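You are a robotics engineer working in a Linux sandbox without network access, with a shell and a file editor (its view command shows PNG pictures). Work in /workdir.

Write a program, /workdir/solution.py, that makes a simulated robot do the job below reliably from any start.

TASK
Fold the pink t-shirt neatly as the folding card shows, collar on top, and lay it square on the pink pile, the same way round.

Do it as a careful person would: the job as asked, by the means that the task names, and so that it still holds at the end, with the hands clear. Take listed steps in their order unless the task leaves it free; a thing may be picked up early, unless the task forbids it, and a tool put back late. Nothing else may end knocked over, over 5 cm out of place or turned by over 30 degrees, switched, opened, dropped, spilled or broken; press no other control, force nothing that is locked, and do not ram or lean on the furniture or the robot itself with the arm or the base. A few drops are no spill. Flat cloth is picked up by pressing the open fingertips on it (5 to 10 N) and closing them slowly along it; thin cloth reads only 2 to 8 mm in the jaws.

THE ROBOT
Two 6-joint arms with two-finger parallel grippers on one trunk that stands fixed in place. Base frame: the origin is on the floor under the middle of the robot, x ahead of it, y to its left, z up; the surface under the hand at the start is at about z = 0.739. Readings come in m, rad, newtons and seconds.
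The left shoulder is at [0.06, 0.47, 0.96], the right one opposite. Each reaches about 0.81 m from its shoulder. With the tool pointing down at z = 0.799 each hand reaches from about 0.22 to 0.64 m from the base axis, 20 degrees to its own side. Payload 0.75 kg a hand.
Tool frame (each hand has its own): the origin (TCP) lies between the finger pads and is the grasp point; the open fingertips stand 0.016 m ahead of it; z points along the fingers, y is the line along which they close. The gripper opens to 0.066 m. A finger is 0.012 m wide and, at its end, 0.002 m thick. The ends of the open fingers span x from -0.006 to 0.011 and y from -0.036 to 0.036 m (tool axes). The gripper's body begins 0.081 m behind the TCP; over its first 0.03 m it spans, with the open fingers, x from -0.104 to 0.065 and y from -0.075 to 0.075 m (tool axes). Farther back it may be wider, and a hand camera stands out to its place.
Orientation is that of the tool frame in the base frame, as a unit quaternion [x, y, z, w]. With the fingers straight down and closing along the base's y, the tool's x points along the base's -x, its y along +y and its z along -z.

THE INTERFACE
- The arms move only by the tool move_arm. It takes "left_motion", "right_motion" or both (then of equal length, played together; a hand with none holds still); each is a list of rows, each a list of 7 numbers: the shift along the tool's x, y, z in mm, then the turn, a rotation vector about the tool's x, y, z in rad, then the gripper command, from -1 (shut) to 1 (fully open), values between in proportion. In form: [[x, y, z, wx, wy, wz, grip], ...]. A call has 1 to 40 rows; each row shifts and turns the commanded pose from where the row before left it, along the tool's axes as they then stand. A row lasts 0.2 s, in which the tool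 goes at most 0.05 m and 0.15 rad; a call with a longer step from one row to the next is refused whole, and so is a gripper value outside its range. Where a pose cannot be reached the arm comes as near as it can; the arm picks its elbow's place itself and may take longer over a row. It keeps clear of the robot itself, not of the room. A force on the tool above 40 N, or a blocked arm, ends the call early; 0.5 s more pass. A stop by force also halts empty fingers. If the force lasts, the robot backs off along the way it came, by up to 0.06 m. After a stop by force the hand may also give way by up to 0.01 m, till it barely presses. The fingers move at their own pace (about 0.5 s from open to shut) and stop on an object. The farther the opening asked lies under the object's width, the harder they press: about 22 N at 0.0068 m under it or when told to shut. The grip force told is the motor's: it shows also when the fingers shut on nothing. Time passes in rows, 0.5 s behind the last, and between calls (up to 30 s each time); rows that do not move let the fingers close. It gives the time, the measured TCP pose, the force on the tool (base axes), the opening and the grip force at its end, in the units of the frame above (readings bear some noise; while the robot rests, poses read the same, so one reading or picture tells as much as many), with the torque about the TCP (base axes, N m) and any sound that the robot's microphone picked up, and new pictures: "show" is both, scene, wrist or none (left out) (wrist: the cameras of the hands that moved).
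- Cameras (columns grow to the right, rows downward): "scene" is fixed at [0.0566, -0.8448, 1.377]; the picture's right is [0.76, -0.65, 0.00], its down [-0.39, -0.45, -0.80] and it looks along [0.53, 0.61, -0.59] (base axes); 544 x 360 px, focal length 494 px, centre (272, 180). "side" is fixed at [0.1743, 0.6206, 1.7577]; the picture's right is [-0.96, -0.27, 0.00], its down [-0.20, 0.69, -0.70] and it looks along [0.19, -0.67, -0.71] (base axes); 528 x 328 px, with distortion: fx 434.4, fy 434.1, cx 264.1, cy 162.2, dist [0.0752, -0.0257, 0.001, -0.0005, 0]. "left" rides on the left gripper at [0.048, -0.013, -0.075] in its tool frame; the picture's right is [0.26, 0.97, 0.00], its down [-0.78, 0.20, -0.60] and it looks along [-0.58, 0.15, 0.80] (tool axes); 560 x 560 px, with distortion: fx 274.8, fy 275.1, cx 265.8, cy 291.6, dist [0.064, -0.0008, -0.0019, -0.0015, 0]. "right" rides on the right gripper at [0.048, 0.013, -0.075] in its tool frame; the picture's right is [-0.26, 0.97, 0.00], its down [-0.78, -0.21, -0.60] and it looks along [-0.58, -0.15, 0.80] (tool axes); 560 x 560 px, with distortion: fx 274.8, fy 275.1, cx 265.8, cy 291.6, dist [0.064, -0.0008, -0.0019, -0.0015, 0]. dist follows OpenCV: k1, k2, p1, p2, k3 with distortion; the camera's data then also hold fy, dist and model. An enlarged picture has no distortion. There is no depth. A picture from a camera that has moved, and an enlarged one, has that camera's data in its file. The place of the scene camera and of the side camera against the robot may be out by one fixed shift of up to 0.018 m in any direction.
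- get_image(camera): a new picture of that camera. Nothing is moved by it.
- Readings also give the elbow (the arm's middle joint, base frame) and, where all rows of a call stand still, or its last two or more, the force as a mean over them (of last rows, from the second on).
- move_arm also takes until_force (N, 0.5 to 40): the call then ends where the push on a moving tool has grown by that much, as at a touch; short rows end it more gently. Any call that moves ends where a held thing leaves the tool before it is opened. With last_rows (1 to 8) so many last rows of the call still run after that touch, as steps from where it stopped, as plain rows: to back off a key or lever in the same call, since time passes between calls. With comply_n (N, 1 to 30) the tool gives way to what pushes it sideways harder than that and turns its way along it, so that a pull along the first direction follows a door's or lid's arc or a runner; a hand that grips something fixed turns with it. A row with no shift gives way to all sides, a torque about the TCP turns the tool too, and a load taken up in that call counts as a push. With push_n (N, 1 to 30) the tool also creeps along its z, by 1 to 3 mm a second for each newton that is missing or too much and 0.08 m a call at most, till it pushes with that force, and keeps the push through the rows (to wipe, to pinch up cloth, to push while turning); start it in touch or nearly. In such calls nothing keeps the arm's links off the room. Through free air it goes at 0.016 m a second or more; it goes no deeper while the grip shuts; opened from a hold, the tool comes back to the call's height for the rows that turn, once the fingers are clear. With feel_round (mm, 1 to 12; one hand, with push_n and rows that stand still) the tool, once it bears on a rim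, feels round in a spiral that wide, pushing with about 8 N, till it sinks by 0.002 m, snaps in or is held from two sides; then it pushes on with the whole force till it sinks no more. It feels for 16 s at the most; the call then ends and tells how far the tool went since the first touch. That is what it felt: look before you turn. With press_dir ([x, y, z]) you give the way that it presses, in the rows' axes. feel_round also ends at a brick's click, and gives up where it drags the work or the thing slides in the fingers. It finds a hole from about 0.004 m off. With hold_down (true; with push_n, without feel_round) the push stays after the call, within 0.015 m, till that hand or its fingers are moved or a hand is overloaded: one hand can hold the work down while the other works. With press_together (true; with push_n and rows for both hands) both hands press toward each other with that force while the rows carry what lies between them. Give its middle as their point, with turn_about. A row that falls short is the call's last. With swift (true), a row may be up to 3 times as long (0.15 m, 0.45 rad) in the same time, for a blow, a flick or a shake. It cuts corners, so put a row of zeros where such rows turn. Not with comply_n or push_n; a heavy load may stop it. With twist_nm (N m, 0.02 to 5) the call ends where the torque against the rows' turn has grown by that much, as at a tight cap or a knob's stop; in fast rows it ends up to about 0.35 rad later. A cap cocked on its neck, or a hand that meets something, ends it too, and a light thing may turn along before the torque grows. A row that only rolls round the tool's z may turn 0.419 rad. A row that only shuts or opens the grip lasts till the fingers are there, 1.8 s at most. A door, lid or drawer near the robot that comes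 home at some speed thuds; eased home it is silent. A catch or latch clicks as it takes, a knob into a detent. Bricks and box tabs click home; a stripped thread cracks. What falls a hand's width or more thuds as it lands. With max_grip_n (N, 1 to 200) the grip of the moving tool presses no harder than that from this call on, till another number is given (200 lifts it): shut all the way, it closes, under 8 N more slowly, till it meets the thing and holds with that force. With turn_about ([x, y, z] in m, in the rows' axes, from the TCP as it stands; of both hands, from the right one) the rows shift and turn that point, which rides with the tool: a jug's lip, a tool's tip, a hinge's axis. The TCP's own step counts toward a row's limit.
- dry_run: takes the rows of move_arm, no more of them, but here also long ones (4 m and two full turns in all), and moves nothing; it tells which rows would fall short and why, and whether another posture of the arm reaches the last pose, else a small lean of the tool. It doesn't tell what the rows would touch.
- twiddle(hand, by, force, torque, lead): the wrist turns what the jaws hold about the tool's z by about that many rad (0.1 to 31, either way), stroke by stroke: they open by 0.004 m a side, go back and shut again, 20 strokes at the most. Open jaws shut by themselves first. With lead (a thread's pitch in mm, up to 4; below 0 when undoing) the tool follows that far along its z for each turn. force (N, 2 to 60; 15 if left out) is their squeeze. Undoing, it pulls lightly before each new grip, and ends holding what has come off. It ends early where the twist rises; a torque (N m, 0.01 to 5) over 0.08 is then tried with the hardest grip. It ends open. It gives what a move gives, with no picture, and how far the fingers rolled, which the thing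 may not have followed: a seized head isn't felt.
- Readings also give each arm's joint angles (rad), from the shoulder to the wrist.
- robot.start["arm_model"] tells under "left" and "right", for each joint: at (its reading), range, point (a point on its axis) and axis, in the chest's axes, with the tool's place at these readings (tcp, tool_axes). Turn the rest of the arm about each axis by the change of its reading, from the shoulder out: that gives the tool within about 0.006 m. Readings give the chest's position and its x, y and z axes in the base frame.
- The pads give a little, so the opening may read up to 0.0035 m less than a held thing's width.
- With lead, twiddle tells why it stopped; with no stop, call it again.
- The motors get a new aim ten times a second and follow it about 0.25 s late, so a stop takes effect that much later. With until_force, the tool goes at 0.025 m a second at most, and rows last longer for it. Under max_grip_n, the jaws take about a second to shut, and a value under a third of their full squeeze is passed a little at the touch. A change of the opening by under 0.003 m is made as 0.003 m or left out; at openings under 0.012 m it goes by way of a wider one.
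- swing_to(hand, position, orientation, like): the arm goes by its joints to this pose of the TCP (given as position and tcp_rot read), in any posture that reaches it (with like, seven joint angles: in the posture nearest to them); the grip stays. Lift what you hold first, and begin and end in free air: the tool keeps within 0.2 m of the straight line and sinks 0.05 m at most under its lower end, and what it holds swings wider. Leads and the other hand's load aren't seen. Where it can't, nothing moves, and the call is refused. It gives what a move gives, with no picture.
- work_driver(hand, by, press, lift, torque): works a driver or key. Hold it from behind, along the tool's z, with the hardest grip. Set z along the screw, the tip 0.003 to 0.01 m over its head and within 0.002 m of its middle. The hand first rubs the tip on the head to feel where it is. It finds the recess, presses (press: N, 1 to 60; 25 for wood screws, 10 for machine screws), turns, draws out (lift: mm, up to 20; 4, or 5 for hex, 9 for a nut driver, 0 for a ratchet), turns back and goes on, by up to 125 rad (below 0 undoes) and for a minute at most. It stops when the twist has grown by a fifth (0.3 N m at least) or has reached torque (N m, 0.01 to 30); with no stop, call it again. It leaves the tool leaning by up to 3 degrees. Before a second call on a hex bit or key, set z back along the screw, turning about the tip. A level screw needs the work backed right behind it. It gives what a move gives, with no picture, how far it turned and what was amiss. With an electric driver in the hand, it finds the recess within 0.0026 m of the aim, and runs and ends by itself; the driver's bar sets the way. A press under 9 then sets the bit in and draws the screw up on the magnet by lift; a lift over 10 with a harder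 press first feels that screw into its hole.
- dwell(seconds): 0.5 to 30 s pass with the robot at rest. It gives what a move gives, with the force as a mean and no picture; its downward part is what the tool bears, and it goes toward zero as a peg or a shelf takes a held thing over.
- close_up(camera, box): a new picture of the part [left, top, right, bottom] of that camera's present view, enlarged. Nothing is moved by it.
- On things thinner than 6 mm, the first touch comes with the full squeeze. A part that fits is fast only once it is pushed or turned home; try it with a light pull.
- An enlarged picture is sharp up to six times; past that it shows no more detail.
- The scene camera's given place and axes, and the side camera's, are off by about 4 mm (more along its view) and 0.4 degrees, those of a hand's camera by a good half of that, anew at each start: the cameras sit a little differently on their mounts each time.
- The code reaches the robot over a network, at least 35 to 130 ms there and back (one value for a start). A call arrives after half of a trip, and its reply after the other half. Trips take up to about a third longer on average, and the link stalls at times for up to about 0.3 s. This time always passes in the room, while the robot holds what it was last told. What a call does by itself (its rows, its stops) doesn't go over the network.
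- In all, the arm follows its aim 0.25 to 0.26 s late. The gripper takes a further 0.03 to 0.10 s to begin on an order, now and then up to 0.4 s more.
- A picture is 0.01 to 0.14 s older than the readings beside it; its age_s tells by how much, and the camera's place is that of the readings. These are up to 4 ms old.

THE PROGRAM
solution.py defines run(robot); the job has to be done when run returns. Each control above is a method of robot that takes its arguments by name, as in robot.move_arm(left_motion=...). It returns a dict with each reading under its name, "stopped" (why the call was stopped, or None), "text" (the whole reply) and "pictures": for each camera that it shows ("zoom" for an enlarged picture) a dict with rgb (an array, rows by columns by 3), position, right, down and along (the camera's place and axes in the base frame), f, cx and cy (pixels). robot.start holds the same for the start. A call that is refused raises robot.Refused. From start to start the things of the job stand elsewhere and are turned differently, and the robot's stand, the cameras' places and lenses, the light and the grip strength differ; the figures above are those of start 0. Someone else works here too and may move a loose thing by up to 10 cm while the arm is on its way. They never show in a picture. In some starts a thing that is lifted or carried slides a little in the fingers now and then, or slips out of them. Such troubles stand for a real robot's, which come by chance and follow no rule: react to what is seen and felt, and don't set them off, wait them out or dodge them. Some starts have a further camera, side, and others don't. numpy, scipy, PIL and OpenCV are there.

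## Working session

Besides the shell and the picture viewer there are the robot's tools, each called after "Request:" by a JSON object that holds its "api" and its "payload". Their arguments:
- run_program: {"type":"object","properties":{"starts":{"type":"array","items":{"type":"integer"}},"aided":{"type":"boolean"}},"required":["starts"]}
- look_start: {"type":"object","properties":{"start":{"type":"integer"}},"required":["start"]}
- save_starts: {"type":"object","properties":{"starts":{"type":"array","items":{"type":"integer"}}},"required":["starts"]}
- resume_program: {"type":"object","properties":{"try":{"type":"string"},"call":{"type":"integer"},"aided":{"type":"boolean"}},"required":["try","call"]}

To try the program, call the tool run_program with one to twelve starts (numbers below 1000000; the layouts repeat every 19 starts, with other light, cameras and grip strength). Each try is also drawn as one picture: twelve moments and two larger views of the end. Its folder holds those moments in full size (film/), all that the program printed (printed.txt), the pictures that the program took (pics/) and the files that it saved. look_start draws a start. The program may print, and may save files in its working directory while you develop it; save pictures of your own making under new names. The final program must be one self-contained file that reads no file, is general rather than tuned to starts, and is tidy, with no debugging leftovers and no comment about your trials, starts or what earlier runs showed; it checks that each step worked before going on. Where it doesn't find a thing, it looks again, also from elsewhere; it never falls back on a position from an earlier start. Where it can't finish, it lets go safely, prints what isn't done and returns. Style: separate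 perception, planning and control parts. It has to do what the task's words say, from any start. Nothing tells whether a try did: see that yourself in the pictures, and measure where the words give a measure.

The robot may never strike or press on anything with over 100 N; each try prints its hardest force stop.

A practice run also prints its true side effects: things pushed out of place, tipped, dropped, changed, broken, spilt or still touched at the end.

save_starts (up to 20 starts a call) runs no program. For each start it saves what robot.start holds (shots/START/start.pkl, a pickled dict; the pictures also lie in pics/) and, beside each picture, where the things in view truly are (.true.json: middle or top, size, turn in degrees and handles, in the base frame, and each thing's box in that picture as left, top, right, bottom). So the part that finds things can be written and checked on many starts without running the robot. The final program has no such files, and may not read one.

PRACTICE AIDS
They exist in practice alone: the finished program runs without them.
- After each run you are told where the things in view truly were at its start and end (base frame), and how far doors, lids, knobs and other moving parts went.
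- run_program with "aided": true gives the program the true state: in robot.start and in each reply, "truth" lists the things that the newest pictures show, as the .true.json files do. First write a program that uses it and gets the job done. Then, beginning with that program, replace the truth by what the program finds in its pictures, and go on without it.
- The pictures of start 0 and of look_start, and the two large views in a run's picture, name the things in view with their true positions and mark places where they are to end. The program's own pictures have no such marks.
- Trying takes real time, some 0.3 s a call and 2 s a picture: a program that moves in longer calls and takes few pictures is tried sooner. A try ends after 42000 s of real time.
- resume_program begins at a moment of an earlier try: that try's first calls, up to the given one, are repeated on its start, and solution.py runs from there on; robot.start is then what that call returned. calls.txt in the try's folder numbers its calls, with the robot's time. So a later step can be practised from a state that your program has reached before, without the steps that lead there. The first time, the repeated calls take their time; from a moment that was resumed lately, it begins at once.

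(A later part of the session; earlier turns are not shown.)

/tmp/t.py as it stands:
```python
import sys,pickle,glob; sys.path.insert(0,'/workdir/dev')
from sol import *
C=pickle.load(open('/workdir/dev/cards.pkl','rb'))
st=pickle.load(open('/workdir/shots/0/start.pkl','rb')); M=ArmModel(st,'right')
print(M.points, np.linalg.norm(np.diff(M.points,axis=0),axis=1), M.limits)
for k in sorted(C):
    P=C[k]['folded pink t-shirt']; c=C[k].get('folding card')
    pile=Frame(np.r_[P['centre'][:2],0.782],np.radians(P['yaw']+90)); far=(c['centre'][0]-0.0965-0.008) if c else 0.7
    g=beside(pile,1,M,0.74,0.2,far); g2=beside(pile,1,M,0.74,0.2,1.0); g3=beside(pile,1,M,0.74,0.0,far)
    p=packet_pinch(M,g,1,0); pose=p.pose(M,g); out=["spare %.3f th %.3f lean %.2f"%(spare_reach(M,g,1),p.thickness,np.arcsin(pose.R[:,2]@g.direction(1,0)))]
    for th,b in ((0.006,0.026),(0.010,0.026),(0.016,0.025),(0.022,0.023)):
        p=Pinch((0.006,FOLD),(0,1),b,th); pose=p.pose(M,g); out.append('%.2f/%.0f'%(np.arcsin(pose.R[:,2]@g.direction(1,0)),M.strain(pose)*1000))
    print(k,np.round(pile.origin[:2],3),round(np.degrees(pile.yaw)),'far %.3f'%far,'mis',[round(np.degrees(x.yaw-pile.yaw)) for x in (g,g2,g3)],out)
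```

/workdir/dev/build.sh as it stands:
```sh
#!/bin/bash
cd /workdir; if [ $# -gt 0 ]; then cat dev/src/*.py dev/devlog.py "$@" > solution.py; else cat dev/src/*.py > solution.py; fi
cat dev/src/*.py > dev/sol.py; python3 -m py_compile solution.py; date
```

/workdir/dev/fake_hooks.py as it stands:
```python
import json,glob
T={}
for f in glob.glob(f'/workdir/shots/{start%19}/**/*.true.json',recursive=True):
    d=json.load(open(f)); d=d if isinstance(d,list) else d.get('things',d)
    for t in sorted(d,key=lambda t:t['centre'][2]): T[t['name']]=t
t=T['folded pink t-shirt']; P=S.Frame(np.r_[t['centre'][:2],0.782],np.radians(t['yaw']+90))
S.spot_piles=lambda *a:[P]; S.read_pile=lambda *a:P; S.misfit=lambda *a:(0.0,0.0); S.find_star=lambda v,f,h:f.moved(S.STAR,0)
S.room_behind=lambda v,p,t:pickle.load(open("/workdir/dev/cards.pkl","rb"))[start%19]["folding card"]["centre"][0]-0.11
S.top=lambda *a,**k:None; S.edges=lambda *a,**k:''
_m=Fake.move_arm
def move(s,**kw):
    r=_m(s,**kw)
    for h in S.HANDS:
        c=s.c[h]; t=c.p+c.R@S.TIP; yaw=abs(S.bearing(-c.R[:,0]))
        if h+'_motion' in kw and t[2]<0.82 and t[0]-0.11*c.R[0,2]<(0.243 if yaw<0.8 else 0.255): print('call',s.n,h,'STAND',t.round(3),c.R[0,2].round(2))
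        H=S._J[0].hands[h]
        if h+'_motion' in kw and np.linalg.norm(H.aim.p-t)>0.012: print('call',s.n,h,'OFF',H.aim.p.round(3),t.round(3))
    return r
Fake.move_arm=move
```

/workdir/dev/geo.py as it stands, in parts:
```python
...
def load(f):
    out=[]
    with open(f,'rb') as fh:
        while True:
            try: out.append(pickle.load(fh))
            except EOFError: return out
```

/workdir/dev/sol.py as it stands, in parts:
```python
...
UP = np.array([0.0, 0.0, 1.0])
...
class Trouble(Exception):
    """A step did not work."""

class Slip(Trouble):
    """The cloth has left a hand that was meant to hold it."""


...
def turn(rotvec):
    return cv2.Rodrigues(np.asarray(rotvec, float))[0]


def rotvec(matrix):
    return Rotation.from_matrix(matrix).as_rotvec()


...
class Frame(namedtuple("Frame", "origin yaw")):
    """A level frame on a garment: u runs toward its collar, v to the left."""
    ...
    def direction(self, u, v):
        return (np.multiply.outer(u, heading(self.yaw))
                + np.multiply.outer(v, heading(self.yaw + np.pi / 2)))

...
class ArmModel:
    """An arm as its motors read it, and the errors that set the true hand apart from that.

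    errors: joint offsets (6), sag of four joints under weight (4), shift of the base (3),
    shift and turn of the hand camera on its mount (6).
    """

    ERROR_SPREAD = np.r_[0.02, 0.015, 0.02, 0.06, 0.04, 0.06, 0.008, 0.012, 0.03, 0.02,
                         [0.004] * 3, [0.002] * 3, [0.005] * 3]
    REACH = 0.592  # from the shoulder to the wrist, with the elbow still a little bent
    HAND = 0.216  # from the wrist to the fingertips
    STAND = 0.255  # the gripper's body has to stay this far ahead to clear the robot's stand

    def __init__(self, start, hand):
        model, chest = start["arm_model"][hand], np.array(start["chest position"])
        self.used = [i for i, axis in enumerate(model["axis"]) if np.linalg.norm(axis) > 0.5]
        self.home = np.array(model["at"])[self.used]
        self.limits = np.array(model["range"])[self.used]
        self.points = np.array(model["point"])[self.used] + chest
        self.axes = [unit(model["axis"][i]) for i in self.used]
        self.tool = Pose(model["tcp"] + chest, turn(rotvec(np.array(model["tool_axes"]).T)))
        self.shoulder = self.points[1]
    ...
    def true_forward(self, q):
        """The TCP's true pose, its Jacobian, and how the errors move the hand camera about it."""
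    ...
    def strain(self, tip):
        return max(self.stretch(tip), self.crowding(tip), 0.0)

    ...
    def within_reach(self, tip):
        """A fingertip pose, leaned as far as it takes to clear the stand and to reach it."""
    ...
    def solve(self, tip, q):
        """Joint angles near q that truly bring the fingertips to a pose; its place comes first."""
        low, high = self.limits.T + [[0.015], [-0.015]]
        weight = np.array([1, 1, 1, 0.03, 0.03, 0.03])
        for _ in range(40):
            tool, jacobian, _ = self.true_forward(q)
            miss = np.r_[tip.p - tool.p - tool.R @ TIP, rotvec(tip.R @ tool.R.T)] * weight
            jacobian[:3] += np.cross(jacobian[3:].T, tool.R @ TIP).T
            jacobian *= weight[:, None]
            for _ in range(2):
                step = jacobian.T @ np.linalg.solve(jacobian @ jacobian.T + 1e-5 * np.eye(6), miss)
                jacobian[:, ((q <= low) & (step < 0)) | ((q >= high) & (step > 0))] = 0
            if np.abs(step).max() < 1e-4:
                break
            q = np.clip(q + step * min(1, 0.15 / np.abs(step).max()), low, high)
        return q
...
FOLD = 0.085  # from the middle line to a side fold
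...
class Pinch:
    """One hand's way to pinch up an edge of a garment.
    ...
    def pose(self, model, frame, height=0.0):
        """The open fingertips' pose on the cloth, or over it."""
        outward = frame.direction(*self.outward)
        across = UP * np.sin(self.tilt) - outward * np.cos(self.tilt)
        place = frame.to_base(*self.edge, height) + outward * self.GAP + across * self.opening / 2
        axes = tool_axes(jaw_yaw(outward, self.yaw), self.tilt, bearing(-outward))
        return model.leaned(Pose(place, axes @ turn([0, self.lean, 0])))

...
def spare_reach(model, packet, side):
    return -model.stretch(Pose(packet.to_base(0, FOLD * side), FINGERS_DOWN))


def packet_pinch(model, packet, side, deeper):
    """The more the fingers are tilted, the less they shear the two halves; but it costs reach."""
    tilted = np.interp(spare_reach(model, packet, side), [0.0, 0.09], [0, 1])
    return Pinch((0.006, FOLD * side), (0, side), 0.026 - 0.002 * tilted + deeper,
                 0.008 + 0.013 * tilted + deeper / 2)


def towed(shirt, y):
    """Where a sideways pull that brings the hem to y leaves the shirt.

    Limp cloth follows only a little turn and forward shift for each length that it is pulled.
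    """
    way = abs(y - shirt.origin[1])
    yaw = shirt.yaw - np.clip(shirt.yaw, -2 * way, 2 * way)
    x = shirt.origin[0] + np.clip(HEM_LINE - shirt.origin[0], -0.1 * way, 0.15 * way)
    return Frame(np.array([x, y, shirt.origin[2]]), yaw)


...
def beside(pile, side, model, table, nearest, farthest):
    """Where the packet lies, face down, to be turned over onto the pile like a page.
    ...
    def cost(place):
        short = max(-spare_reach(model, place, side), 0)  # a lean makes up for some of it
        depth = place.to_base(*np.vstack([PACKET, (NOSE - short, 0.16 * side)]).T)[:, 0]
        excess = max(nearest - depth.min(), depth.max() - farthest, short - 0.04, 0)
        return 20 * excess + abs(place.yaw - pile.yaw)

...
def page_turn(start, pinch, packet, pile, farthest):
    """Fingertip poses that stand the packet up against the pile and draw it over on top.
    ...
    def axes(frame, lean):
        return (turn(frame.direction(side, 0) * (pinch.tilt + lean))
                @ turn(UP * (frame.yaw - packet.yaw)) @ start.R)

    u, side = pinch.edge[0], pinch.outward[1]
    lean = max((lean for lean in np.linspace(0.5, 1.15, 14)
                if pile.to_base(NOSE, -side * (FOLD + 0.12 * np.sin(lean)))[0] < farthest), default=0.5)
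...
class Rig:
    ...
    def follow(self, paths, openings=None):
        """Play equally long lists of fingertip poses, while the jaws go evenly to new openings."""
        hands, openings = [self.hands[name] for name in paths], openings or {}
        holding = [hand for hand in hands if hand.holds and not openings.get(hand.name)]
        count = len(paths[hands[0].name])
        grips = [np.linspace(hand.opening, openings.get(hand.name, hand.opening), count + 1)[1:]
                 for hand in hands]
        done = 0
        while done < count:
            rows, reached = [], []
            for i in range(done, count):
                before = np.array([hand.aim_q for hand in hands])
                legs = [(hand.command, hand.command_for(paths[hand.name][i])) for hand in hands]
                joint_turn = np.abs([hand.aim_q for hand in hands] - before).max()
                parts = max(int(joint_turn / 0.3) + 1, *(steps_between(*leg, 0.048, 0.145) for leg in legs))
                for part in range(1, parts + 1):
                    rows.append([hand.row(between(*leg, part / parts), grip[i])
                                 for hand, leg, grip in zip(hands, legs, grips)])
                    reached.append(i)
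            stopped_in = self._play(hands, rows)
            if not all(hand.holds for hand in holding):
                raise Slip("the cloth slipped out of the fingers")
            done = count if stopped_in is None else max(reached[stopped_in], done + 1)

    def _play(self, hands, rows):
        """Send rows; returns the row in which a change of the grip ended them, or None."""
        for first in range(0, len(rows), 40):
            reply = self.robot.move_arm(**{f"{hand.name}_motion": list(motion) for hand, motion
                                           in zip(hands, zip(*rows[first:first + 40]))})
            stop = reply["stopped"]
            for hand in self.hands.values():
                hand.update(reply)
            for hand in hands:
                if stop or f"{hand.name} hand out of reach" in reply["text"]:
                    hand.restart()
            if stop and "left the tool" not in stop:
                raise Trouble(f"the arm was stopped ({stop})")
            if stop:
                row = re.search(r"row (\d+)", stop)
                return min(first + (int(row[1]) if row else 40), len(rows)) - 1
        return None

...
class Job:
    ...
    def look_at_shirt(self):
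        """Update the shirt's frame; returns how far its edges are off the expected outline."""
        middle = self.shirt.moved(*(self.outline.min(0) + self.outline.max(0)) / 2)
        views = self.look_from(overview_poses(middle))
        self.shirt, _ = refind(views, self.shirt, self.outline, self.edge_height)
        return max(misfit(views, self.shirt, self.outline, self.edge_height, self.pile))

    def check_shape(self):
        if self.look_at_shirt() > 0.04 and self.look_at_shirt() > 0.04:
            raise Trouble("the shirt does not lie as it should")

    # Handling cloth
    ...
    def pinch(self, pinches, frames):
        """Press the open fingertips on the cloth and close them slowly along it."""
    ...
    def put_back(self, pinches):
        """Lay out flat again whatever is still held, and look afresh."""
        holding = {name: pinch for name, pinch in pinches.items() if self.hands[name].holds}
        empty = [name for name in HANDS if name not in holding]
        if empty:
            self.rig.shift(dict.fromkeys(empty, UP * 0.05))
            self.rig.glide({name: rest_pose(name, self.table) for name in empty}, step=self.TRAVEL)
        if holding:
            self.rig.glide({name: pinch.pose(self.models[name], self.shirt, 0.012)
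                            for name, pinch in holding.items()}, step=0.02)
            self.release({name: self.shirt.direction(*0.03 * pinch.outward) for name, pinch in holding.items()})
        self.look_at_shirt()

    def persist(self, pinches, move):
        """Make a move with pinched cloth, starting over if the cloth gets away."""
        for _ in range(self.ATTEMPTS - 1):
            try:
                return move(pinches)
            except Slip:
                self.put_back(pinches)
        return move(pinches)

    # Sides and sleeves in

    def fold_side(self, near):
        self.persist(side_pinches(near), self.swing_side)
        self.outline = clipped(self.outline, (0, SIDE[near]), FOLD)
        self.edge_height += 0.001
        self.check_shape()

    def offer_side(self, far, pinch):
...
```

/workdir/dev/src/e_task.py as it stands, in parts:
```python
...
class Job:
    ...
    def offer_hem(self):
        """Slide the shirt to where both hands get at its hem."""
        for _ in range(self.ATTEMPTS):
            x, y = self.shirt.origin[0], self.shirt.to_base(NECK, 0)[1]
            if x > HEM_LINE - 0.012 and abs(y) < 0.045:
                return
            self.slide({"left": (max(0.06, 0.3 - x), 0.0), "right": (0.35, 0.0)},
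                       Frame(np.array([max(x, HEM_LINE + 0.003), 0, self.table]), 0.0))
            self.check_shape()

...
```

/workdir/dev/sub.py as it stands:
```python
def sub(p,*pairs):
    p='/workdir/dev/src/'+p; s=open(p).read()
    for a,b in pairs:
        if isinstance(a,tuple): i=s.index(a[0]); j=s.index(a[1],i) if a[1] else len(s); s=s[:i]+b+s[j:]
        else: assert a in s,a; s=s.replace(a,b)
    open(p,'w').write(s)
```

```bash
cd /workdir && cp -r dev/src dev/src_v25 && python3 - <<'E'
import sys; sys.path.insert(0,'dev')
from sub import sub
sub('a_geometry.py',
 ("REACH = 0.592","REACH = 0.587"),
 ("""to clear the robot's stand
""","""to clear the robot's stand
    MARGINS = np.array([0.02, 0.055, 0.02, 0.02, 0.02, 0.02])  # the sagging shoulder meets its stop early
"""),
 ("low, high = self.limits.T + [[0.015], [-0.015]]","low, high = self.limits.T + [self.MARGINS, -self.MARGINS]"))
sub('c_planning.py',
 (("def packet_pinch(","def towed("),'''def packet_pinch(model, packet, side, deeper):
    """The more the fingers are tilted, the less they shear the two halves; but it costs reach.

    Far out they close aslant of the edge, so that a lean about their closing line gains more.
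    """
    spare = spare_reach(model, packet, side)
    tilted, aslant = np.interp(spare, [0.0, 0.09], [0, 1]), np.interp(spare, [-0.06, 0.0], [0.3, 0])
    return Pinch((0.006 - 0.02 * aslant, FOLD * side), (-aslant, side), 0.026 - 0.002 * tilted + deeper,
                 0.008 + 0.013 * tilted + deeper / 2)


'''),
 ("short - 0.04, 0)","short - 0.065, 0)"),
 ("""        return (turn(frame.direction(side, 0) * (pinch.tilt + lean))
                @ turn(UP * (frame.yaw - packet.yaw)) @ start.R)

    u, side = pinch.edge[0], pinch.outward[1]
""","""        return turn(frame.direction(side, 0) * (tilt + lean)) @ turn(UP * (frame.yaw - packet.yaw)) @ start.R

    u, side = pinch.held[0], np.sign(pinch.held[1])
    tilt = np.arctan2(start.R[:, 2] @ packet.direction(0, -side), -start.R[2, 2])
"""))
sub('a_geometry.py',
 (('class Slip(Trouble):','# -----'),'''class Setback(Trouble):
    """A move broke off: the fingers missed or lost the cloth, or an arm was stopped."""


'''))
sub('d_control.py',("raise Slip(","raise Setback("),('raise Trouble(f"the arm was stopped','raise Setback(f"the arm was stopped'))
sub('e_task.py',("raise Slip(","raise Setback("),
 ('"""Lay out flat again whatever is still held, and look afresh."""','"""Lay out flat again whatever is still held."""'),
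 (("        self.look_at_shirt()\n\n    def persist","    # Sides and sleeves in"),'''
    def persist(self, pinches, move):
        """Make a move with pinched cloth; after a setback, start over unless the cloth has gone over."""
        for _ in range(self.ATTEMPTS - 1):
            try:
                return move(pinches)
            except Setback:
                self.put_back(pinches)
                if self.look_at_shirt() > 0.05:
                    return None
        return move(pinches)

'''))
E
dev/build.sh dev/hooks.py; python3 /tmp/t.py | tail -19 | cut -c1-100; python3 - <<'E'
import sys,pickle; sys.path.insert(0,'/workdir/dev')
from sol import *
np.set_printoptions(precision=3,suppress=True,linewidth=200)
S=pickle.load(open('/workdir/runs/025_start1008/state_127.pkl','rb')); M=ArmModel(S['start'],'right'); M.errors=S['errors']['right']
pile=Frame(*S['job']['pile'][1]); table=S['job']['table'][1]; far=S['job']['farthest'][1]
g=beside(pile,1,M,table,0.2,far); p=packet_pinch(M,g,1,0); pose=p.pose(M,g)
print(np.degrees(g.yaw-pile.yaw),spare_reach(M,g,1),p.outward,p.held,pose.R[:,2]@turn(UP*g.yaw),M.strain(pose))
q=np.array([0.6,1.1,0.6,0,1,0.5])
for P in [pose]+page_turn(pose,p,g,pile,far):
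    W=M.within_reach(P); q=M.solve(W,q); T=M.true_forward(q)[0]
    print(P.p,P.R[:,2]@turn(UP*g.yaw),q,round(np.linalg.norm(rotvec(T.R@P.R.T)),2))
E
```

```text
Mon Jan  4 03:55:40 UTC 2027
0 [ 0.414 -0.42 ] -17 far 0.607 mis [0, 0, 0] ['spare 0.047 th 0.015 lean 0.18', '-0.00/0', '-0.00/0
1 [ 0.5   -0.379] -19 far 0.671 mis [0, 0, 0] ['spare -0.053 th 0.008 lean 0.56', '0.74/0', '0.80/10
2 [ 0.327 -0.517] 3 far 0.574 mis [0, 0, 0] ['spare 0.243 th 0.021 lean -0.00', '-0.00/0', '-0.00/0'
3 [ 0.379 -0.537] 7 far 0.582 mis [0, 0, 0] ['spare 0.232 th 0.021 lean -0.00', '-0.00/0', '-0.00/0'
4 [ 0.405 -0.519] -21 far 0.607 mis [0, 0, 0] ['spare 0.093 th 0.021 lean -0.00', '-0.00/0', '-0.00/
5 [ 0.406 -0.392] -25 far 0.619 mis [2, 0, 2] ['spare 0.019 th 0.011 lean 0.34', '0.10/0', '0.30/0',
6 [ 0.38  -0.455] -9 far 0.531 mis [0, 0, 0] ['spare 0.120 th 0.021 lean 0.00', '0.00/0', '0.00/0', 
7 [ 0.403 -0.452] 22 far 0.615 mis [0, 0, 0] ['spare 0.221 th 0.021 lean 0.00', '0.00/0', '0.00/0', 
8 [ 0.409 -0.335] -8 far 0.637 mis [0, 0, 0] ['spare 0.020 th 0.011 lean 0.28', '0.06/0', '0.24/0', 
9 [ 0.409 -0.4  ] 3 far 0.596 mis [0, 0, 0] ['spare 0.103 th 0.021 lean -0.00', '-0.00/0', '-0.00/0'
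10 [ 0.379 -0.407] 3 far 0.593 mis [0, 0, 0] ['spare 0.128 th 0.021 lean -0.00', '-0.00/0', '-0.00/0
11 [ 0.374 -0.339] 31 far 0.544 mis [-17, -17, 0] ['spare 0.099 th 0.021 lean -0.00', '-0.00/0', '-0
12 [ 0.405 -0.286] 1 far 0.646 mis [0, 0, 0] ['spare 0.011 th 0.010 lean 0.28', '0.14/0', '0.28/0', 
13 [ 0.34  -0.482] -19 far 0.580 mis [0, 0, 0] ['spare 0.137 th 0.021 lean -0.00', '-0.00/0', '-0.00
14 [ 0.388 -0.437] 16 far 0.555 mis [0, 0, 0] ['spare 0.194 th 0.021 lean 0.00', '-0.00/0', '-0.00/0
15 [ 0.409 -0.549] -33 far 0.671 mis [0, 0, 0] ['spare 0.061 th 0.017 lean 0.12', '0.00/0', '0.00/0'
16 [ 0.453 -0.518] 25 far 0.679 mis [0, 0, 0] ['spare 0.244 th 0.021 lean 0.00', '0.00/0', '-0.00/0'
17 [ 0.413 -0.388] -19 far 0.619 mis [0, 0, 0] ['spare 0.023 th 0.011 lean 0.30', '0.04/0', '0.22/0'
18 [ 0.416 -0.388] 29 far 0.612 mis [-3, -3, 0] ['spare 0.175 th 0.021 lean -0.00', '0.00/0', '0.00/
2.2918311805232885 -0.0565491827589073 [-0.272  0.962] [0.007 0.06 ] [ 0.531 -0.051 -0.846] 0.0
[ 0.591 -0.115  0.742] [ 0.531 -0.051 -0.846] [ 0.752  1.167  0.737 -0.605  1.085  0.924] 0.01
[ 0.589 -0.127  0.758] [ 0.531 -0.051 -0.846] [ 0.74   1.091  0.837 -0.611  1.067  0.928] 0.0
[ 0.587 -0.139  0.773] [ 0.531 -0.051 -0.846] [ 0.726  1.015  0.936 -0.617  1.041  0.932] 0.0
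[ 0.585 -0.152  0.788] [ 0.531 -0.051 -0.846] [ 0.712  0.947  1.02  -0.621  1.021  0.929] 0.0
[ 0.58  -0.165  0.801] [ 0.531 -0.075 -0.844] [ 0.704  0.896  1.077 -0.631  1.034  0.915] 0.0
[ 0.576 -0.178  0.813] [ 0.531 -0.098 -0.842] [ 0.695  0.848  1.129 -0.64   1.049  0.9  ] 0.0
[ 0.572 -0.192  0.825] [ 0.531 -0.122 -0.839] [ 0.686  0.802  1.176 -0.648  1.065  0.882] 0.0
[ 0.568 -0.205  0.838] [ 0.531 -0.145 -0.835] [ 0.677  0.758  1.219 -0.657  1.083  0.863] 0.0
[ 0.564 -0.218  0.85 ] [ 0.531 -0.168 -0.831] [ 0.667  0.715  1.258 -0.665  1.103  0.843] 0.0
[ 0.559 -0.235  0.854] [ 0.531 -0.085 -0.843] [ 0.626  0.61   1.428 -0.653  0.949  0.887] 0.0
[ 0.554 -0.252  0.858] [ 0.531 -0.    -0.848] [ 0.579  0.517  1.576 -0.638  0.8    0.915] 0.0
[ 0.548 -0.269  0.862] [ 0.531  0.085 -0.843] [ 0.527  0.435  1.707 -0.616  0.654  0.925] 0.0
[ 0.543 -0.285  0.866] [ 0.531  0.168 -0.831] [ 0.468  0.362  1.824 -0.573  0.509  0.905] 0.0
[ 0.539 -0.301  0.871] [ 0.534  0.245 -0.809] [ 0.407  0.302  1.921 -0.498  0.377  0.852] 0.0
[ 0.534 -0.317  0.876] [ 0.538  0.318 -0.781] [ 0.341  0.251  2.008 -0.316  0.251  0.687] 0.0
[ 0.53  -0.332  0.881] [ 0.542  0.389 -0.745] [0.269 0.209 2.085 0.238 0.152 0.145] 0.0
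[ 0.526 -0.348  0.885] [ 0.547  0.456 -0.702] [ 0.192  0.178  2.153  1.262  0.165 -0.871] 0.0
[ 0.521 -0.364  0.89 ] [ 0.552  0.518 -0.654] [ 0.11   0.157  2.211  1.707  0.275 -1.313] 0.0
[ 0.516 -0.378  0.881] [ 0.554  0.572 -0.605] [ 0.032  0.183  2.267  1.945  0.415 -1.567] 0.0
[ 0.511 -0.392  0.872] [ 0.556  0.622 -0.551] [-0.049  0.224  2.311  2.036  0.566 -1.685] 0.0
[ 0.506 -0.406  0.863] [ 0.558  0.667 -0.494] [-0.13   0.279  2.341  2.067  0.718 -1.751] 0.0
[ 0.501 -0.42   0.854] [ 0.559  0.707 -0.433] [-0.211  0.348  2.357  2.067  0.865 -1.795] 0.0
[ 0.498 -0.43   0.84 ] [ 0.56   0.719 -0.412] [-0.254  0.414  2.357  2.071  0.938 -1.845] 0.0
[ 0.495 -0.439  0.825] [ 0.56   0.731 -0.39 ] [-0.298  0.483  2.351  2.065  1.006 -1.888] 0.0
[ 0.491 -0.448  0.811] [ 0.561  0.741 -0.368] [-0.341  0.554  2.338  2.051  1.069 -1.925] 0.0
[ 0.488 -0.458  0.796] [ 0.561  0.752 -0.346] [-0.384  0.626  2.318  2.031  1.127 -1.957] 0.0
```

```bash
cd /workdir && grep -n Slip dev/*.py | grep -v "sol_v11\|e[0-9]*.py" ; for s in 0 1; do python3 dev/fake.py $s | grep -v "^call [67] " | tail -8; done; dev/build.sh dev/hooks.py
```

```text
Done: the shirt is folded and lies square on the pile.
clock 164.4 moves 81
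call 48 right OFF [0.624 0.012 0.745] [0.614 0.006 0.739]
call 49 right OFF [0.624 0.012 0.743] [0.613 0.005 0.738]
call 50 right OFF [0.64  0.    0.743] [ 0.631 -0.009  0.744]
Done: the shirt is folded and lies square on the pile.
clock 187.8 moves 89
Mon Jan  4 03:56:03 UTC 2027
```

```bash
cd /workdir && for f in runs/02[015]_*/dev.txt; do echo -n "$(dirname $f | cut -c6-) "; grep -E "^(==|slide|calib)" $f | awk '{printf "%s ", ($1=="slide"? $2"->"$3 : $2)}' | cut -c1-230; echo; done | grep -v '^$'
```

```text
020_start0 (275,119,-13.9) R L (279,-8,0.5)->(287,-96,0.0) H (271,13,-2.5)->(290,0,0.0) P (533,2,4.3)->(467,-231,-17.1) E 
020_start1 (223,61,5.3) R (223,61,5.3)->(228,93,1.6) L (227,-17,3.6)->(239,-97,0.0) H (234,13,-0.5)->(290,0,0.0) P (537,7,2.7)->(520,-159,-3.4) E 
020_start10 (200,43,1.6) R (200,43,1.6)->(208,95,0.0) L (211,-12,2.5)->(224,-96,0.0) H (219,13,-2.2)->(290,0,0.0) P (541,-7,6.3)->(377,-206,2.9) E 
020_start11 (213,88,8.0) R L (213,-17,3.2)->(225,-97,0.0) H (216,5,0.9)->(290,0,0.0) P (541,5,2.4)->(312,-139,16.3) E 
020_start12 (265,58,8.7) R (265,58,8.7)->(270,90,5.0) L (258,-10,1.7)->(271,-96,0.0) H (266,5,-0.8)->(290,0,0.0) P (536,5,2.2)->(407,-93,0.2) E 
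020_start14 (225,-52,2.3) R (225,-52,2.3)->(247,94,0.0) L (235,-12,2.4)->(248,-96,0.0) H (235,20,-3.8)->(290,0,0.0) P (532,6,3.7)->(336,-247,15.7) E 
020_start15 (211,-72,-2.1) R (211,-72,-2.1)->(236,96,0.0) L (229,-5,-0.8)->(243,-95,0.0) H (242,10,-0.3)->(290,0,0.0) P (528,6,-1.4)->(521,-382,-32.8) (515,-379,-27.7)->(521,-382,-32.7) E 
020_start2 (250,-119,2.9) R (250,-119,2.9)->(281,94,0.0) L (279,-7,1.6)->(287,-96,0.0) H (272,17,-2.8)->(290,0,0.0) P (538,8,2.8)->(324,-320,1.6) E 
020_start5 (208,48,-4.0) R (208,48,-4.0)->(216,97,0.0) L (221,-8,1.9)->(234,-96,0.0) H (230,14,-0.5)->(290,0,0.0) P (545,1,1.3)->(489,-216,-25.1) E 
020_start6 (207,40,6.6) R (207,40,6.6)->(215,92,0.6) L (213,-12,4.1)->(226,-97,0.0) H (223,8,-0.4)->(290,0,0.0) P (537,10,-3.1)->(414,-266,-9.6) E 
020_start8 (267,102,-3.5) R L (268,-16,4.3)->(280,-97,0.0) H (269,1,2.0)->(290,0,0.0) P (531,10,5.4)->(440,-148,-9.5) E 
020_start9 (221,-23,6.5) R (221,-23,6.5)->(238,92,0.0) L (229,-11,1.4)->(241,-96,0.0) H (236,0,0.1)->(290,0,0.0) P (547,3,0.4)->(401,-201,3.2) E 
021_start1 (223,61,5.3) R (223,61,5.3)->(228,93,1.6) L (220,-6,1.2)->(234,-96,0.0) H (227,4,0.4)->(290,0,0.0) P (493,14,1.7)->(548,-173,-11.3) E 
021_start11 (213,88,8.0) R L (216,-9,2.6)->(229,-96,0.0) H (225,3,1.3)->(290,0,0.0) P (489,10,4.7)->(312,-138,16.3) E 
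021_start13 (198,-94,-8.2) R (198,-94,-8.2)->(227,98,0.0) L (215,-6,0.0)->(228,-96,0.0) H (225,7,-1.0)->(290,0,0.0) P (487,3,2.1)->(403,-300,-20.2) E 
021_start16 (257,-5,-0.7) R (257,-5,-0.7)->(272,96,0.0) L (265,-13,1.6)->(277,-96,0.0) H (265,6,-1.5)->(290,0,0.0) P (492,-6,2.4)->(374,-341,24.3) E 
021_start17 (301,-63,-1.6) R (301,-63,-1.6)->(287,96,0.0) L (281,-5,0.8)->(287,-96,0.0) H (267,0,0.2)->(290,0,0.0) P (495,3,1.5)->(481,-207,-20.4) E 
021_start18 (218,-72,9.3) R (218,-72,9.3)->(243,89,0.0) L (237,-17,3.1)->(249,-97,0.0) H (238,10,-2.6)->(290,0,0.0) P (497,15,3.1)->(324,-218,28.1) E 
021_start2 (250,-119,2.8) R (250,-119,2.8)->(282,94,0.0) L (266,-11,1.6)->(279,-96,0.0) H (272,3,-1.4)->(290,0,0.0) P (497,11,1.8)->(324,-319,1.5) E 
021_start3 (226,-89,-6.2) R (226,-89,-6.2)->(254,97,0.0) L (246,-9,0.4)->(259,-96,0.0) H (254,6,-0.6)->(290,0,0.0) P (487,7,2.8)->(366,-342,6.2) E 
021_start4 (248,-54,-0.2) R (248,-54,-0.2)->(270,96,0.0) L (274,-3,-0.7)->(287,-95,0.0) H (270,-0,1.2)->(290,0,0.0) P (488,8,3.5)->(475,-329,-19.0) E 
021_start6 (207,40,6.6) R (207,40,6.6)->(215,92,0.6) L (216,-6,1.2)->(229,-96,0.0) H (227,6,-0.5)->(290,0,0.0) P (496,9,2.0)->(414,-266,-9.7) E 
021_start7 (245,-88,9.3) R (245,-88,9.3)->(271,90,0.0) L (265,-10,1.8)->(278,-96,0.0) H (264,9,-2.5)->(290,0,0.0) P (497,13,0.5)->(334,-274,20.6) E 
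021_start9 (221,-23,6.5) R (221,-23,6.5)->(238,92,0.0) L (228,-9,1.7)->(241,-96,0.0) H (230,4,-0.3)->(290,0,0.0) P (492,2,2.8)->(401,-201,3.3) E 
025_start1000 (264,60,8.9) R (264,60,8.9)->(268,90,5.5) L (267,-13,1.4)->(279,-96,0.0) H (268,5,0.6)->(290,0,0.0) P (493,1,0.2)->(406,-91,0.4) E 
025_start1002 (225,-53,2.4) R (225,-53,2.4)->(247,94,0.0) L (241,-4,0.6)->(254,-96,0.0) H (246,6,-1.0)->(290,0,0.0) P (492,14,0.1)->(338,-248,15.6) E 
025_start1003 (212,-75,-2.3) R (212,-75,-2.3)->(237,96,0.0) L (234,-12,0.6)->(246,-96,0.0) H (242,3,-0.2)->(290,0,0.0) P (493,-4,2.9)->(522,-386,-33.1) E 
025_start1005 (252,-12,-1.5) R (252,-12,-1.5)->(269,96,0.0) L (262,-11,0.7)->(275,-96,0.0) H (266,9,-0.4)->(290,0,0.0) P (486,9,3.4)->(431,-155,-20.3) E 
025_start1007 (275,118,-14.1) R L (272,-13,2.4)->(285,-96,0.0) (296,-40,-9.0)->(291,-90,-3.3) 
025_start1008 (224,57,5.1) R (224,57,5.1)->(229,93,1.1) L (227,-9,1.9)->(240,-96,0.0) H (231,6,0.7)->(290,0,0.0) P (487,7,2.7)->(548,-176,-11.5) E 
025_start1009 (251,-116,2.9) R (251,-116,2.9)->(282,94,0.0) L (265,-2,-0.8)->(279,-95,0.0) H (267,2,-1.0)->(290,0,0.0) P (493,3,3.9)->(324,-317,1.7) E 
025_start1012 (206,48,-4.0) R (206,48,-4.0)->(213,97,0.0) L (221,-10,1.6)->(234,-96,0.0) H (230,11,-1.0)->(290,0,0.0) P (495,0,4.3)->(478,-206,-21.7) E 
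025_start1015 (269,101,-3.6) R L (264,-12,3.1)->(276,-97,0.0) H (263,3,0.3)->(290,0,0.0) P (500,3,-2.1)->(442,-148,-9.4) E 
025_start1016 (222,-24,6.5) R (222,-24,6.5)->(239,92,0.0) L (232,-6,0.8)->(245,-96,0.0) H (238,11,-2.9)->(290,0,0.0) P (501,2,2.4)->(402,-201,3.1) E 
025_start1017 (200,43,1.5) R (200,43,1.5)->(207,95,0.0) L (204,-14,1.0)->(216,-96,0.0) H (216,12,-1.4)->(290,0,0.0) P (494,-12,3.6)->(377,-206,3.2) E 
025_start1018 (214,87,8.0) R L (213,-17,4.0)->(225,-97,0.0) H (220,5,1.0)->(290,0,0.0) P (488,2,4.8)->(312,-139,16.4) E 
```

```bash
cd /workdir && python3 - <<'E'
import sys; sys.path.insert(0,'dev')
from sub import sub
sub('e_task.py',('"right": (0.35, 0.0)','"right": (0.305, 0.0)'))
E
dev/build.sh dev/hooks.py; for s in 1 17 2; do python3 dev/fake.py $s | grep -v "^call [67] " | tail -8; done
```

```text
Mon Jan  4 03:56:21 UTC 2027
Done: the shirt is folded and lies square on the pile.
clock 186.4 moves 88
Done: the shirt is folded and lies square on the pile.
clock 181.0 moves 88
Done: the shirt is folded and lies square on the pile.
clock 187.0 moves 95
```

Request:
{"api": "run_program", "payload": {"starts": [1007,1008,2008,2005,20,2015,2003,2007,2006,17,2019,2002], "aided": true}}

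```text
start 1007: the program ran to its end; ended at 190 s after 131 calls; force stops 0; side effects: none; picture: runs/027_start1007/film.png
truly, at the start (base frame, m): pink t-shirt middle [0.481, 0.065, 0.744], its own corners (two of the hem, then the upper outer ends) [[0.246, -0.031, 0.743], [0.32, 0.261, 0.744], [0.636, 0.263, 0.745], [0.523, -0.183, 0.745]], the middle of its top edge [0.656, 0.02, 0.743], 100% lying open
truly, at the end (base frame, m): pink t-shirt middle [0.399, -0.419, 0.796], its own corners (two of the hem, then the upper outer ends) [[0.509, -0.412, 0.794], [0.473, -0.488, 0.788], [0.436, -0.389, 0.792], [0.409, -0.457, 0.798]], the middle of its top edge [0.491, -0.443, 0.794], 28% lying open; folded pink t-shirt middle [0.413, -0.421, 0.772], turned -107.0 degrees; folded pink t-shirt middle [0.418, -0.418, 0.752], turned -110.0 degrees
Done: the shirt is folded and lies square on the pile.

start 1008: the program ran to its end; ended at 217 s after 143 calls; force stops 0; side effects: none; picture: runs/027_start1008/film.png
truly, at the start (base frame, m): pink t-shirt middle [0.425, 0.074, 0.739], its own corners (two of the hem, then the upper outer ends) [[0.234, -0.094, 0.738], [0.208, 0.206, 0.739], [0.506, 0.312, 0.739], [0.546, -0.147, 0.739]], the middle of its top edge [0.605, 0.09, 0.738], 100% lying open; folded pink t-shirt middle [0.5, -0.379, 0.767], turned -109.0 degrees; folded pink t-shirt middle [0.502, -0.377, 0.746], turned -112.0 degrees
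truly, at the end (base frame, m): pink t-shirt middle [0.479, -0.375, 0.79], its own corners (two of the hem, then the upper outer ends) [[0.595, -0.353, 0.789], [0.557, -0.429, 0.789], [0.515, -0.337, 0.787], [0.472, -0.417, 0.79]], the middle of its top edge [0.574, -0.387, 0.787], 27% lying open; folded pink t-shirt middle [0.498, -0.386, 0.767], turned -108.0 degrees; folded pink t-shirt middle [0.502, -0.379, 0.746], turned -111.0 degrees
Done: the shirt is folded and lies square on the pile.

start 2008: the program ran to its end; ended at 227 s after 161 calls; force stops 0; side effects: none; picture: runs/027_start2008/film.png
truly, at the start (base frame, m): pink t-shirt middle [0.405, -0.122, 0.737], its own corners (two of the hem, then the upper outer ends) [[0.182, -0.243, 0.737], [0.223, 0.055, 0.737], [0.537, 0.092, 0.738], [0.474, -0.364, 0.738]], the middle of its top edge [0.584, -0.147, 0.736], 100% lying open; folded pink t-shirt middle [0.34, -0.482, 0.765], turned -109.0 degrees; folded pink t-shirt middle [0.344, -0.479, 0.745], turned -112.0 degrees; folding card middle [0.684, -0.601, 0.867], turned -91.0 degrees
truly, at the end (base frame, m): pink t-shirt middle [0.329, -0.477, 0.788], its own corners (two of the hem, then the upper outer ends) [[0.43, -0.45, 0.78], [0.393, -0.552, 0.779], [0.369, -0.446, 0.791], [0.347, -0.523, 0.792]], the middle of its top edge [0.425, -0.498, 0.777], 30% lying open; folded pink t-shirt middle [0.34, -0.482, 0.765], turned -109.0 degrees; folded pink t-shirt middle [0.344, -0.479, 0.745], turned -112.0 degrees
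Done: the shirt is folded and lies square on the pile.

start 2005: the program ran to its end; ended at 202 s after 144 calls; force stops 0; side effects: none; picture: runs/027_start2005/film.png
truly, at the start (base frame, m): pink t-shirt middle [0.406, 0.042, 0.749], its own corners (two of the hem, then the upper outer ends) [[0.203, -0.111, 0.748], [0.199, 0.19, 0.749], [0.504, 0.274, 0.749], [0.51, -0.187, 0.749]], the middle of its top edge [0.586, 0.045, 0.748], 100% lying open; folded pink t-shirt middle [0.379, -0.407, 0.777], turned -87.0 degrees; folded pink t-shirt middle [0.385, -0.401, 0.756], turned -90.0 degrees
truly, at the end (base frame, m): pink t-shirt middle [0.372, -0.409, 0.8], its own corners (two of the hem, then the upper outer ends) [[0.477, -0.367, 0.8], [0.467, -0.46, 0.795], [0.401, -0.364, 0.803], [0.384, -0.455, 0.806]], the middle of its top edge [0.468, -0.406, 0.8], 28% lying open; folded pink t-shirt middle [0.379, -0.408, 0.777], turned -87.0 degrees; folded pink t-shirt middle [0.385, -0.402, 0.756], turned -90.0 degrees
Done: the shirt is folded and lies square on the pile.

start 20: the program ran to its end; ended at 208 s after 143 calls; force stops 0; side effects: none; picture: runs/027_start20/film.png
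truly, at the start (base frame, m): pink t-shirt middle [0.425, 0.074, 0.75], its own corners (two of the hem, then the upper outer ends) [[0.234, -0.094, 0.749], [0.208, 0.206, 0.75], [0.506, 0.312, 0.75], [0.546, -0.147, 0.75]], the middle of its top edge [0.605, 0.09, 0.749], 100% lying open; folded pink t-shirt middle [0.5, -0.379, 0.778], turned -109.0 degrees; folded pink t-shirt middle [0.502, -0.377, 0.757], turned -112.0 degrees
truly, at the end (base frame, m): pink t-shirt middle [0.482, -0.375, 0.8], its own corners (two of the hem, then the upper outer ends) [[0.591, -0.361, 0.794], [0.558, -0.435, 0.798], [0.521, -0.336, 0.798], [0.477, -0.42, 0.801]], the middle of its top edge [0.578, -0.396, 0.797], 28% lying open; folded pink t-shirt middle [0.5, -0.381, 0.778], turned -110.0 degrees; folded pink t-shirt middle [0.502, -0.379, 0.757], turned -112.0 degrees
Done: the shirt is folded and lies square on the pile.

start 2015: the program ran to its end; ended at 221 s after 148 calls; force stops 0; side effects: none; picture: runs/027_start2015/film.png
truly, at the start (base frame, m): pink t-shirt middle [0.425, 0.074, 0.736], its own corners (two of the hem, then the upper outer ends) [[0.234, -0.094, 0.736], [0.208, 0.206, 0.736], [0.506, 0.312, 0.737], [0.546, -0.147, 0.737]], the middle of its top edge [0.605, 0.09, 0.736], 100% lying open; folded pink t-shirt middle [0.5, -0.379, 0.764], turned -109.0 degrees; folded pink t-shirt middle [0.502, -0.377, 0.744], turned -112.0 degrees
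truly, at the end (base frame, m): pink t-shirt middle [0.482, -0.379, 0.787], its own corners (two of the hem, then the upper outer ends) [[0.595, -0.363, 0.782], [0.555, -0.445, 0.782], [0.517, -0.349, 0.784], [0.488, -0.423, 0.791]], the middle of its top edge [0.576, -0.395, 0.785], 28% lying open; folded pink t-shirt middle [0.499, -0.382, 0.764], turned -109.0 degrees; folded pink t-shirt middle [0.502, -0.38, 0.744], turned -112.0 degrees
Done: the shirt is folded and lies square on the pile.

start 2003: the program ran to its end; ended at 185 s after 128 calls; force stops 0; side effects: none; picture: runs/027_start2003/film.png
truly, at the start (base frame, m): pink t-shirt middle [0.471, 0.095, 0.748], its own corners (two of the hem, then the upper outer ends) [[0.258, -0.044, 0.747], [0.275, 0.257, 0.748], [0.585, 0.319, 0.748], [0.559, -0.141, 0.748]], the middle of its top edge [0.651, 0.085, 0.747], 100% lying open; folded pink t-shirt middle [0.409, -0.334, 0.776], turned -98.0 degrees; folded pink t-shirt middle [0.414, -0.331, 0.755], turned -101.0 degrees
truly, at the end (base frame, m): pink t-shirt middle [0.397, -0.333, 0.799], its own corners (two of the hem, then the upper outer ends) [[0.497, -0.309, 0.794], [0.473, -0.397, 0.79], [0.436, -0.299, 0.796], [0.413, -0.375, 0.801]], the middle of its top edge [0.492, -0.346, 0.794], 28% lying open; folded pink t-shirt middle [0.409, -0.335, 0.776], turned -98.0 degrees; folded pink t-shirt middle [0.414, -0.331, 0.755], turned -101.0 degrees
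Done: the shirt is folded and lies square on the pile.

start 2007: the program ran to its end; ended at 197 s after 139 calls; force stops 0; side effects: none; picture: runs/027_start2007/film.png
truly, at the start (base frame, m): pink t-shirt middle [0.465, 0.091, 0.743], its own corners (two of the hem, then the upper outer ends) [[0.286, -0.089, 0.743], [0.239, 0.208, 0.743], [0.529, 0.334, 0.744], [0.6, -0.121, 0.744]], the middle of its top edge [0.643, 0.119, 0.742], 100% lying open; folded pink t-shirt middle [0.405, -0.286, 0.771], turned -89.0 degrees; folded pink t-shirt middle [0.41, -0.281, 0.751], turned -92.0 degrees
truly, at the end (base frame, m): pink t-shirt middle [0.393, -0.287, 0.795], its own corners (two of the hem, then the upper outer ends) [[0.489, -0.24, 0.793], [0.484, -0.325, 0.79], [0.421, -0.235, 0.792], [0.408, -0.338, 0.801]], the middle of its top edge [0.493, -0.276, 0.789], 27% lying open; folded pink t-shirt middle [0.405, -0.287, 0.771], turned -89.0 degrees; folded pink t-shirt middle [0.411, -0.282, 0.751], turned -92.0 degrees
Done: the shirt is folded and lies square on the pile.

start 2006: the program ran to its end; ended at 187 s after 136 calls; force stops 0; side effects: none; picture: runs/027_start2006/film.png
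truly, at the start (base frame, m): pink t-shirt middle [0.418, 0.121, 0.732], its own corners (two of the hem, then the upper outer ends) [[0.237, -0.058, 0.732], [0.194, 0.24, 0.732], [0.485, 0.363, 0.733], [0.551, -0.093, 0.733]], the middle of its top edge [0.597, 0.146, 0.732], 100% lying open; folded pink t-shirt middle [0.374, -0.339, 0.761], turned -59.0 degrees; folded pink t-shirt middle [0.374, -0.332, 0.74], turned -61.0 degrees
truly, at the end (base frame, m): pink t-shirt middle [0.363, -0.34, 0.783], its own corners (two of the hem, then the upper outer ends) [[0.436, -0.249, 0.779], [0.468, -0.337, 0.78], [0.369, -0.289, 0.78], [0.394, -0.365, 0.788]], the middle of its top edge [0.444, -0.293, 0.785], 28% lying open; folded pink t-shirt middle [0.374, -0.339, 0.761], turned -59.0 degrees; folded pink t-shirt middle [0.374, -0.332, 0.74], turned -61.0 degrees; folding card middle [0.649, -0.389, 0.863], turned -86.0 degrees
Done: the shirt is folded and lies square on the pile.

start 17: the program ran to its end; ended at 203 s after 142 calls; force stops 0; side effects: none; picture: runs/027_start17/film.png
truly, at the start (base frame, m): pink t-shirt middle [0.508, -0.069, 0.736], its own corners (two of the hem, then the upper outer ends) [[0.299, -0.214, 0.736], [0.307, 0.087, 0.736], [0.615, 0.159, 0.737], [0.603, -0.302, 0.737]], the middle of its top edge [0.688, -0.073, 0.735], 100% lying open; folded pink t-shirt middle [0.413, -0.388, 0.764], turned -109.0 degrees; folded pink t-shirt middle [0.416, -0.386, 0.744], turned -112.0 degrees
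truly, at the end (base frame, m): pink t-shirt middle [0.395, -0.388, 0.787], its own corners (two of the hem, then the upper outer ends) [[0.501, -0.388, 0.781], [0.47, -0.456, 0.786], [0.428, -0.344, 0.785], [0.395, -0.436, 0.788]], the middle of its top edge [0.49, -0.412, 0.787], 28% lying open; folded pink t-shirt middle [0.413, -0.388, 0.764], turned -109.0 degrees; folded pink t-shirt middle [0.416, -0.386, 0.744], turned -112.0 degrees
Done: the shirt is folded and lies square on the pile.

start 2019: the program ran to its end; ended at 208 s after 148 calls; force stops 0; side effects: none; picture: runs/027_start2019/film.png
truly, at the start (base frame, m): pink t-shirt middle [0.413, 0.034, 0.744], its own corners (two of the hem, then the upper outer ends) [[0.199, -0.103, 0.744], [0.219, 0.197, 0.744], [0.529, 0.257, 0.745], [0.499, -0.203, 0.745]], the middle of its top edge [0.593, 0.022, 0.744], 100% lying open; folded pink t-shirt middle [0.406, -0.392, 0.772], turned -115.0 degrees; folded pink t-shirt middle [0.408, -0.391, 0.752], turned -118.0 degrees
truly, at the end (base frame, m): pink t-shirt middle [0.391, -0.393, 0.798], its own corners (two of the hem, then the upper outer ends) [[0.505, -0.386, 0.791], [0.457, -0.454, 0.786], [0.429, -0.365, 0.792], [0.38, -0.443, 0.8]], the middle of its top edge [0.484, -0.415, 0.794], 27% lying open; folded pink t-shirt middle [0.406, -0.392, 0.772], turned -115.0 degrees; folded pink t-shirt middle [0.408, -0.391, 0.752], turned -118.0 degrees
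Done: the shirt is folded and lies square on the pile.

start 2002: the program ran to its end; ended at 215 s after 149 calls; force stops 0; side effects: none; picture: runs/027_start2002/film.png
truly, at the start (base frame, m): pink t-shirt middle [0.496, 0.0, 0.74], its own corners (two of the hem, then the upper outer ends) [[0.319, -0.183, 0.739], [0.269, 0.114, 0.74], [0.557, 0.244, 0.741], [0.634, -0.21, 0.741]], the middle of its top edge [0.673, 0.03, 0.739], 100% lying open; folded pink t-shirt middle [0.452, -0.401, 0.768], turned -68.0 degrees; folded pink t-shirt middle [0.454, -0.391, 0.748], turned -71.0 degrees
truly, at the end (base frame, m): pink t-shirt middle [0.447, -0.41, 0.793], its own corners (two of the hem, then the upper outer ends) [[0.514, -0.309, 0.789], [0.549, -0.418, 0.794], [0.453, -0.364, 0.784], [0.468, -0.43, 0.788]], the middle of its top edge [0.529, -0.36, 0.79], 28% lying open; folded pink t-shirt middle [0.456, -0.411, 0.768], turned -67.0 degrees; folded pink t-shirt middle [0.455, -0.391, 0.748], turned -71.0 degrees
Done: the shirt is folded and lies square on the pile.
```

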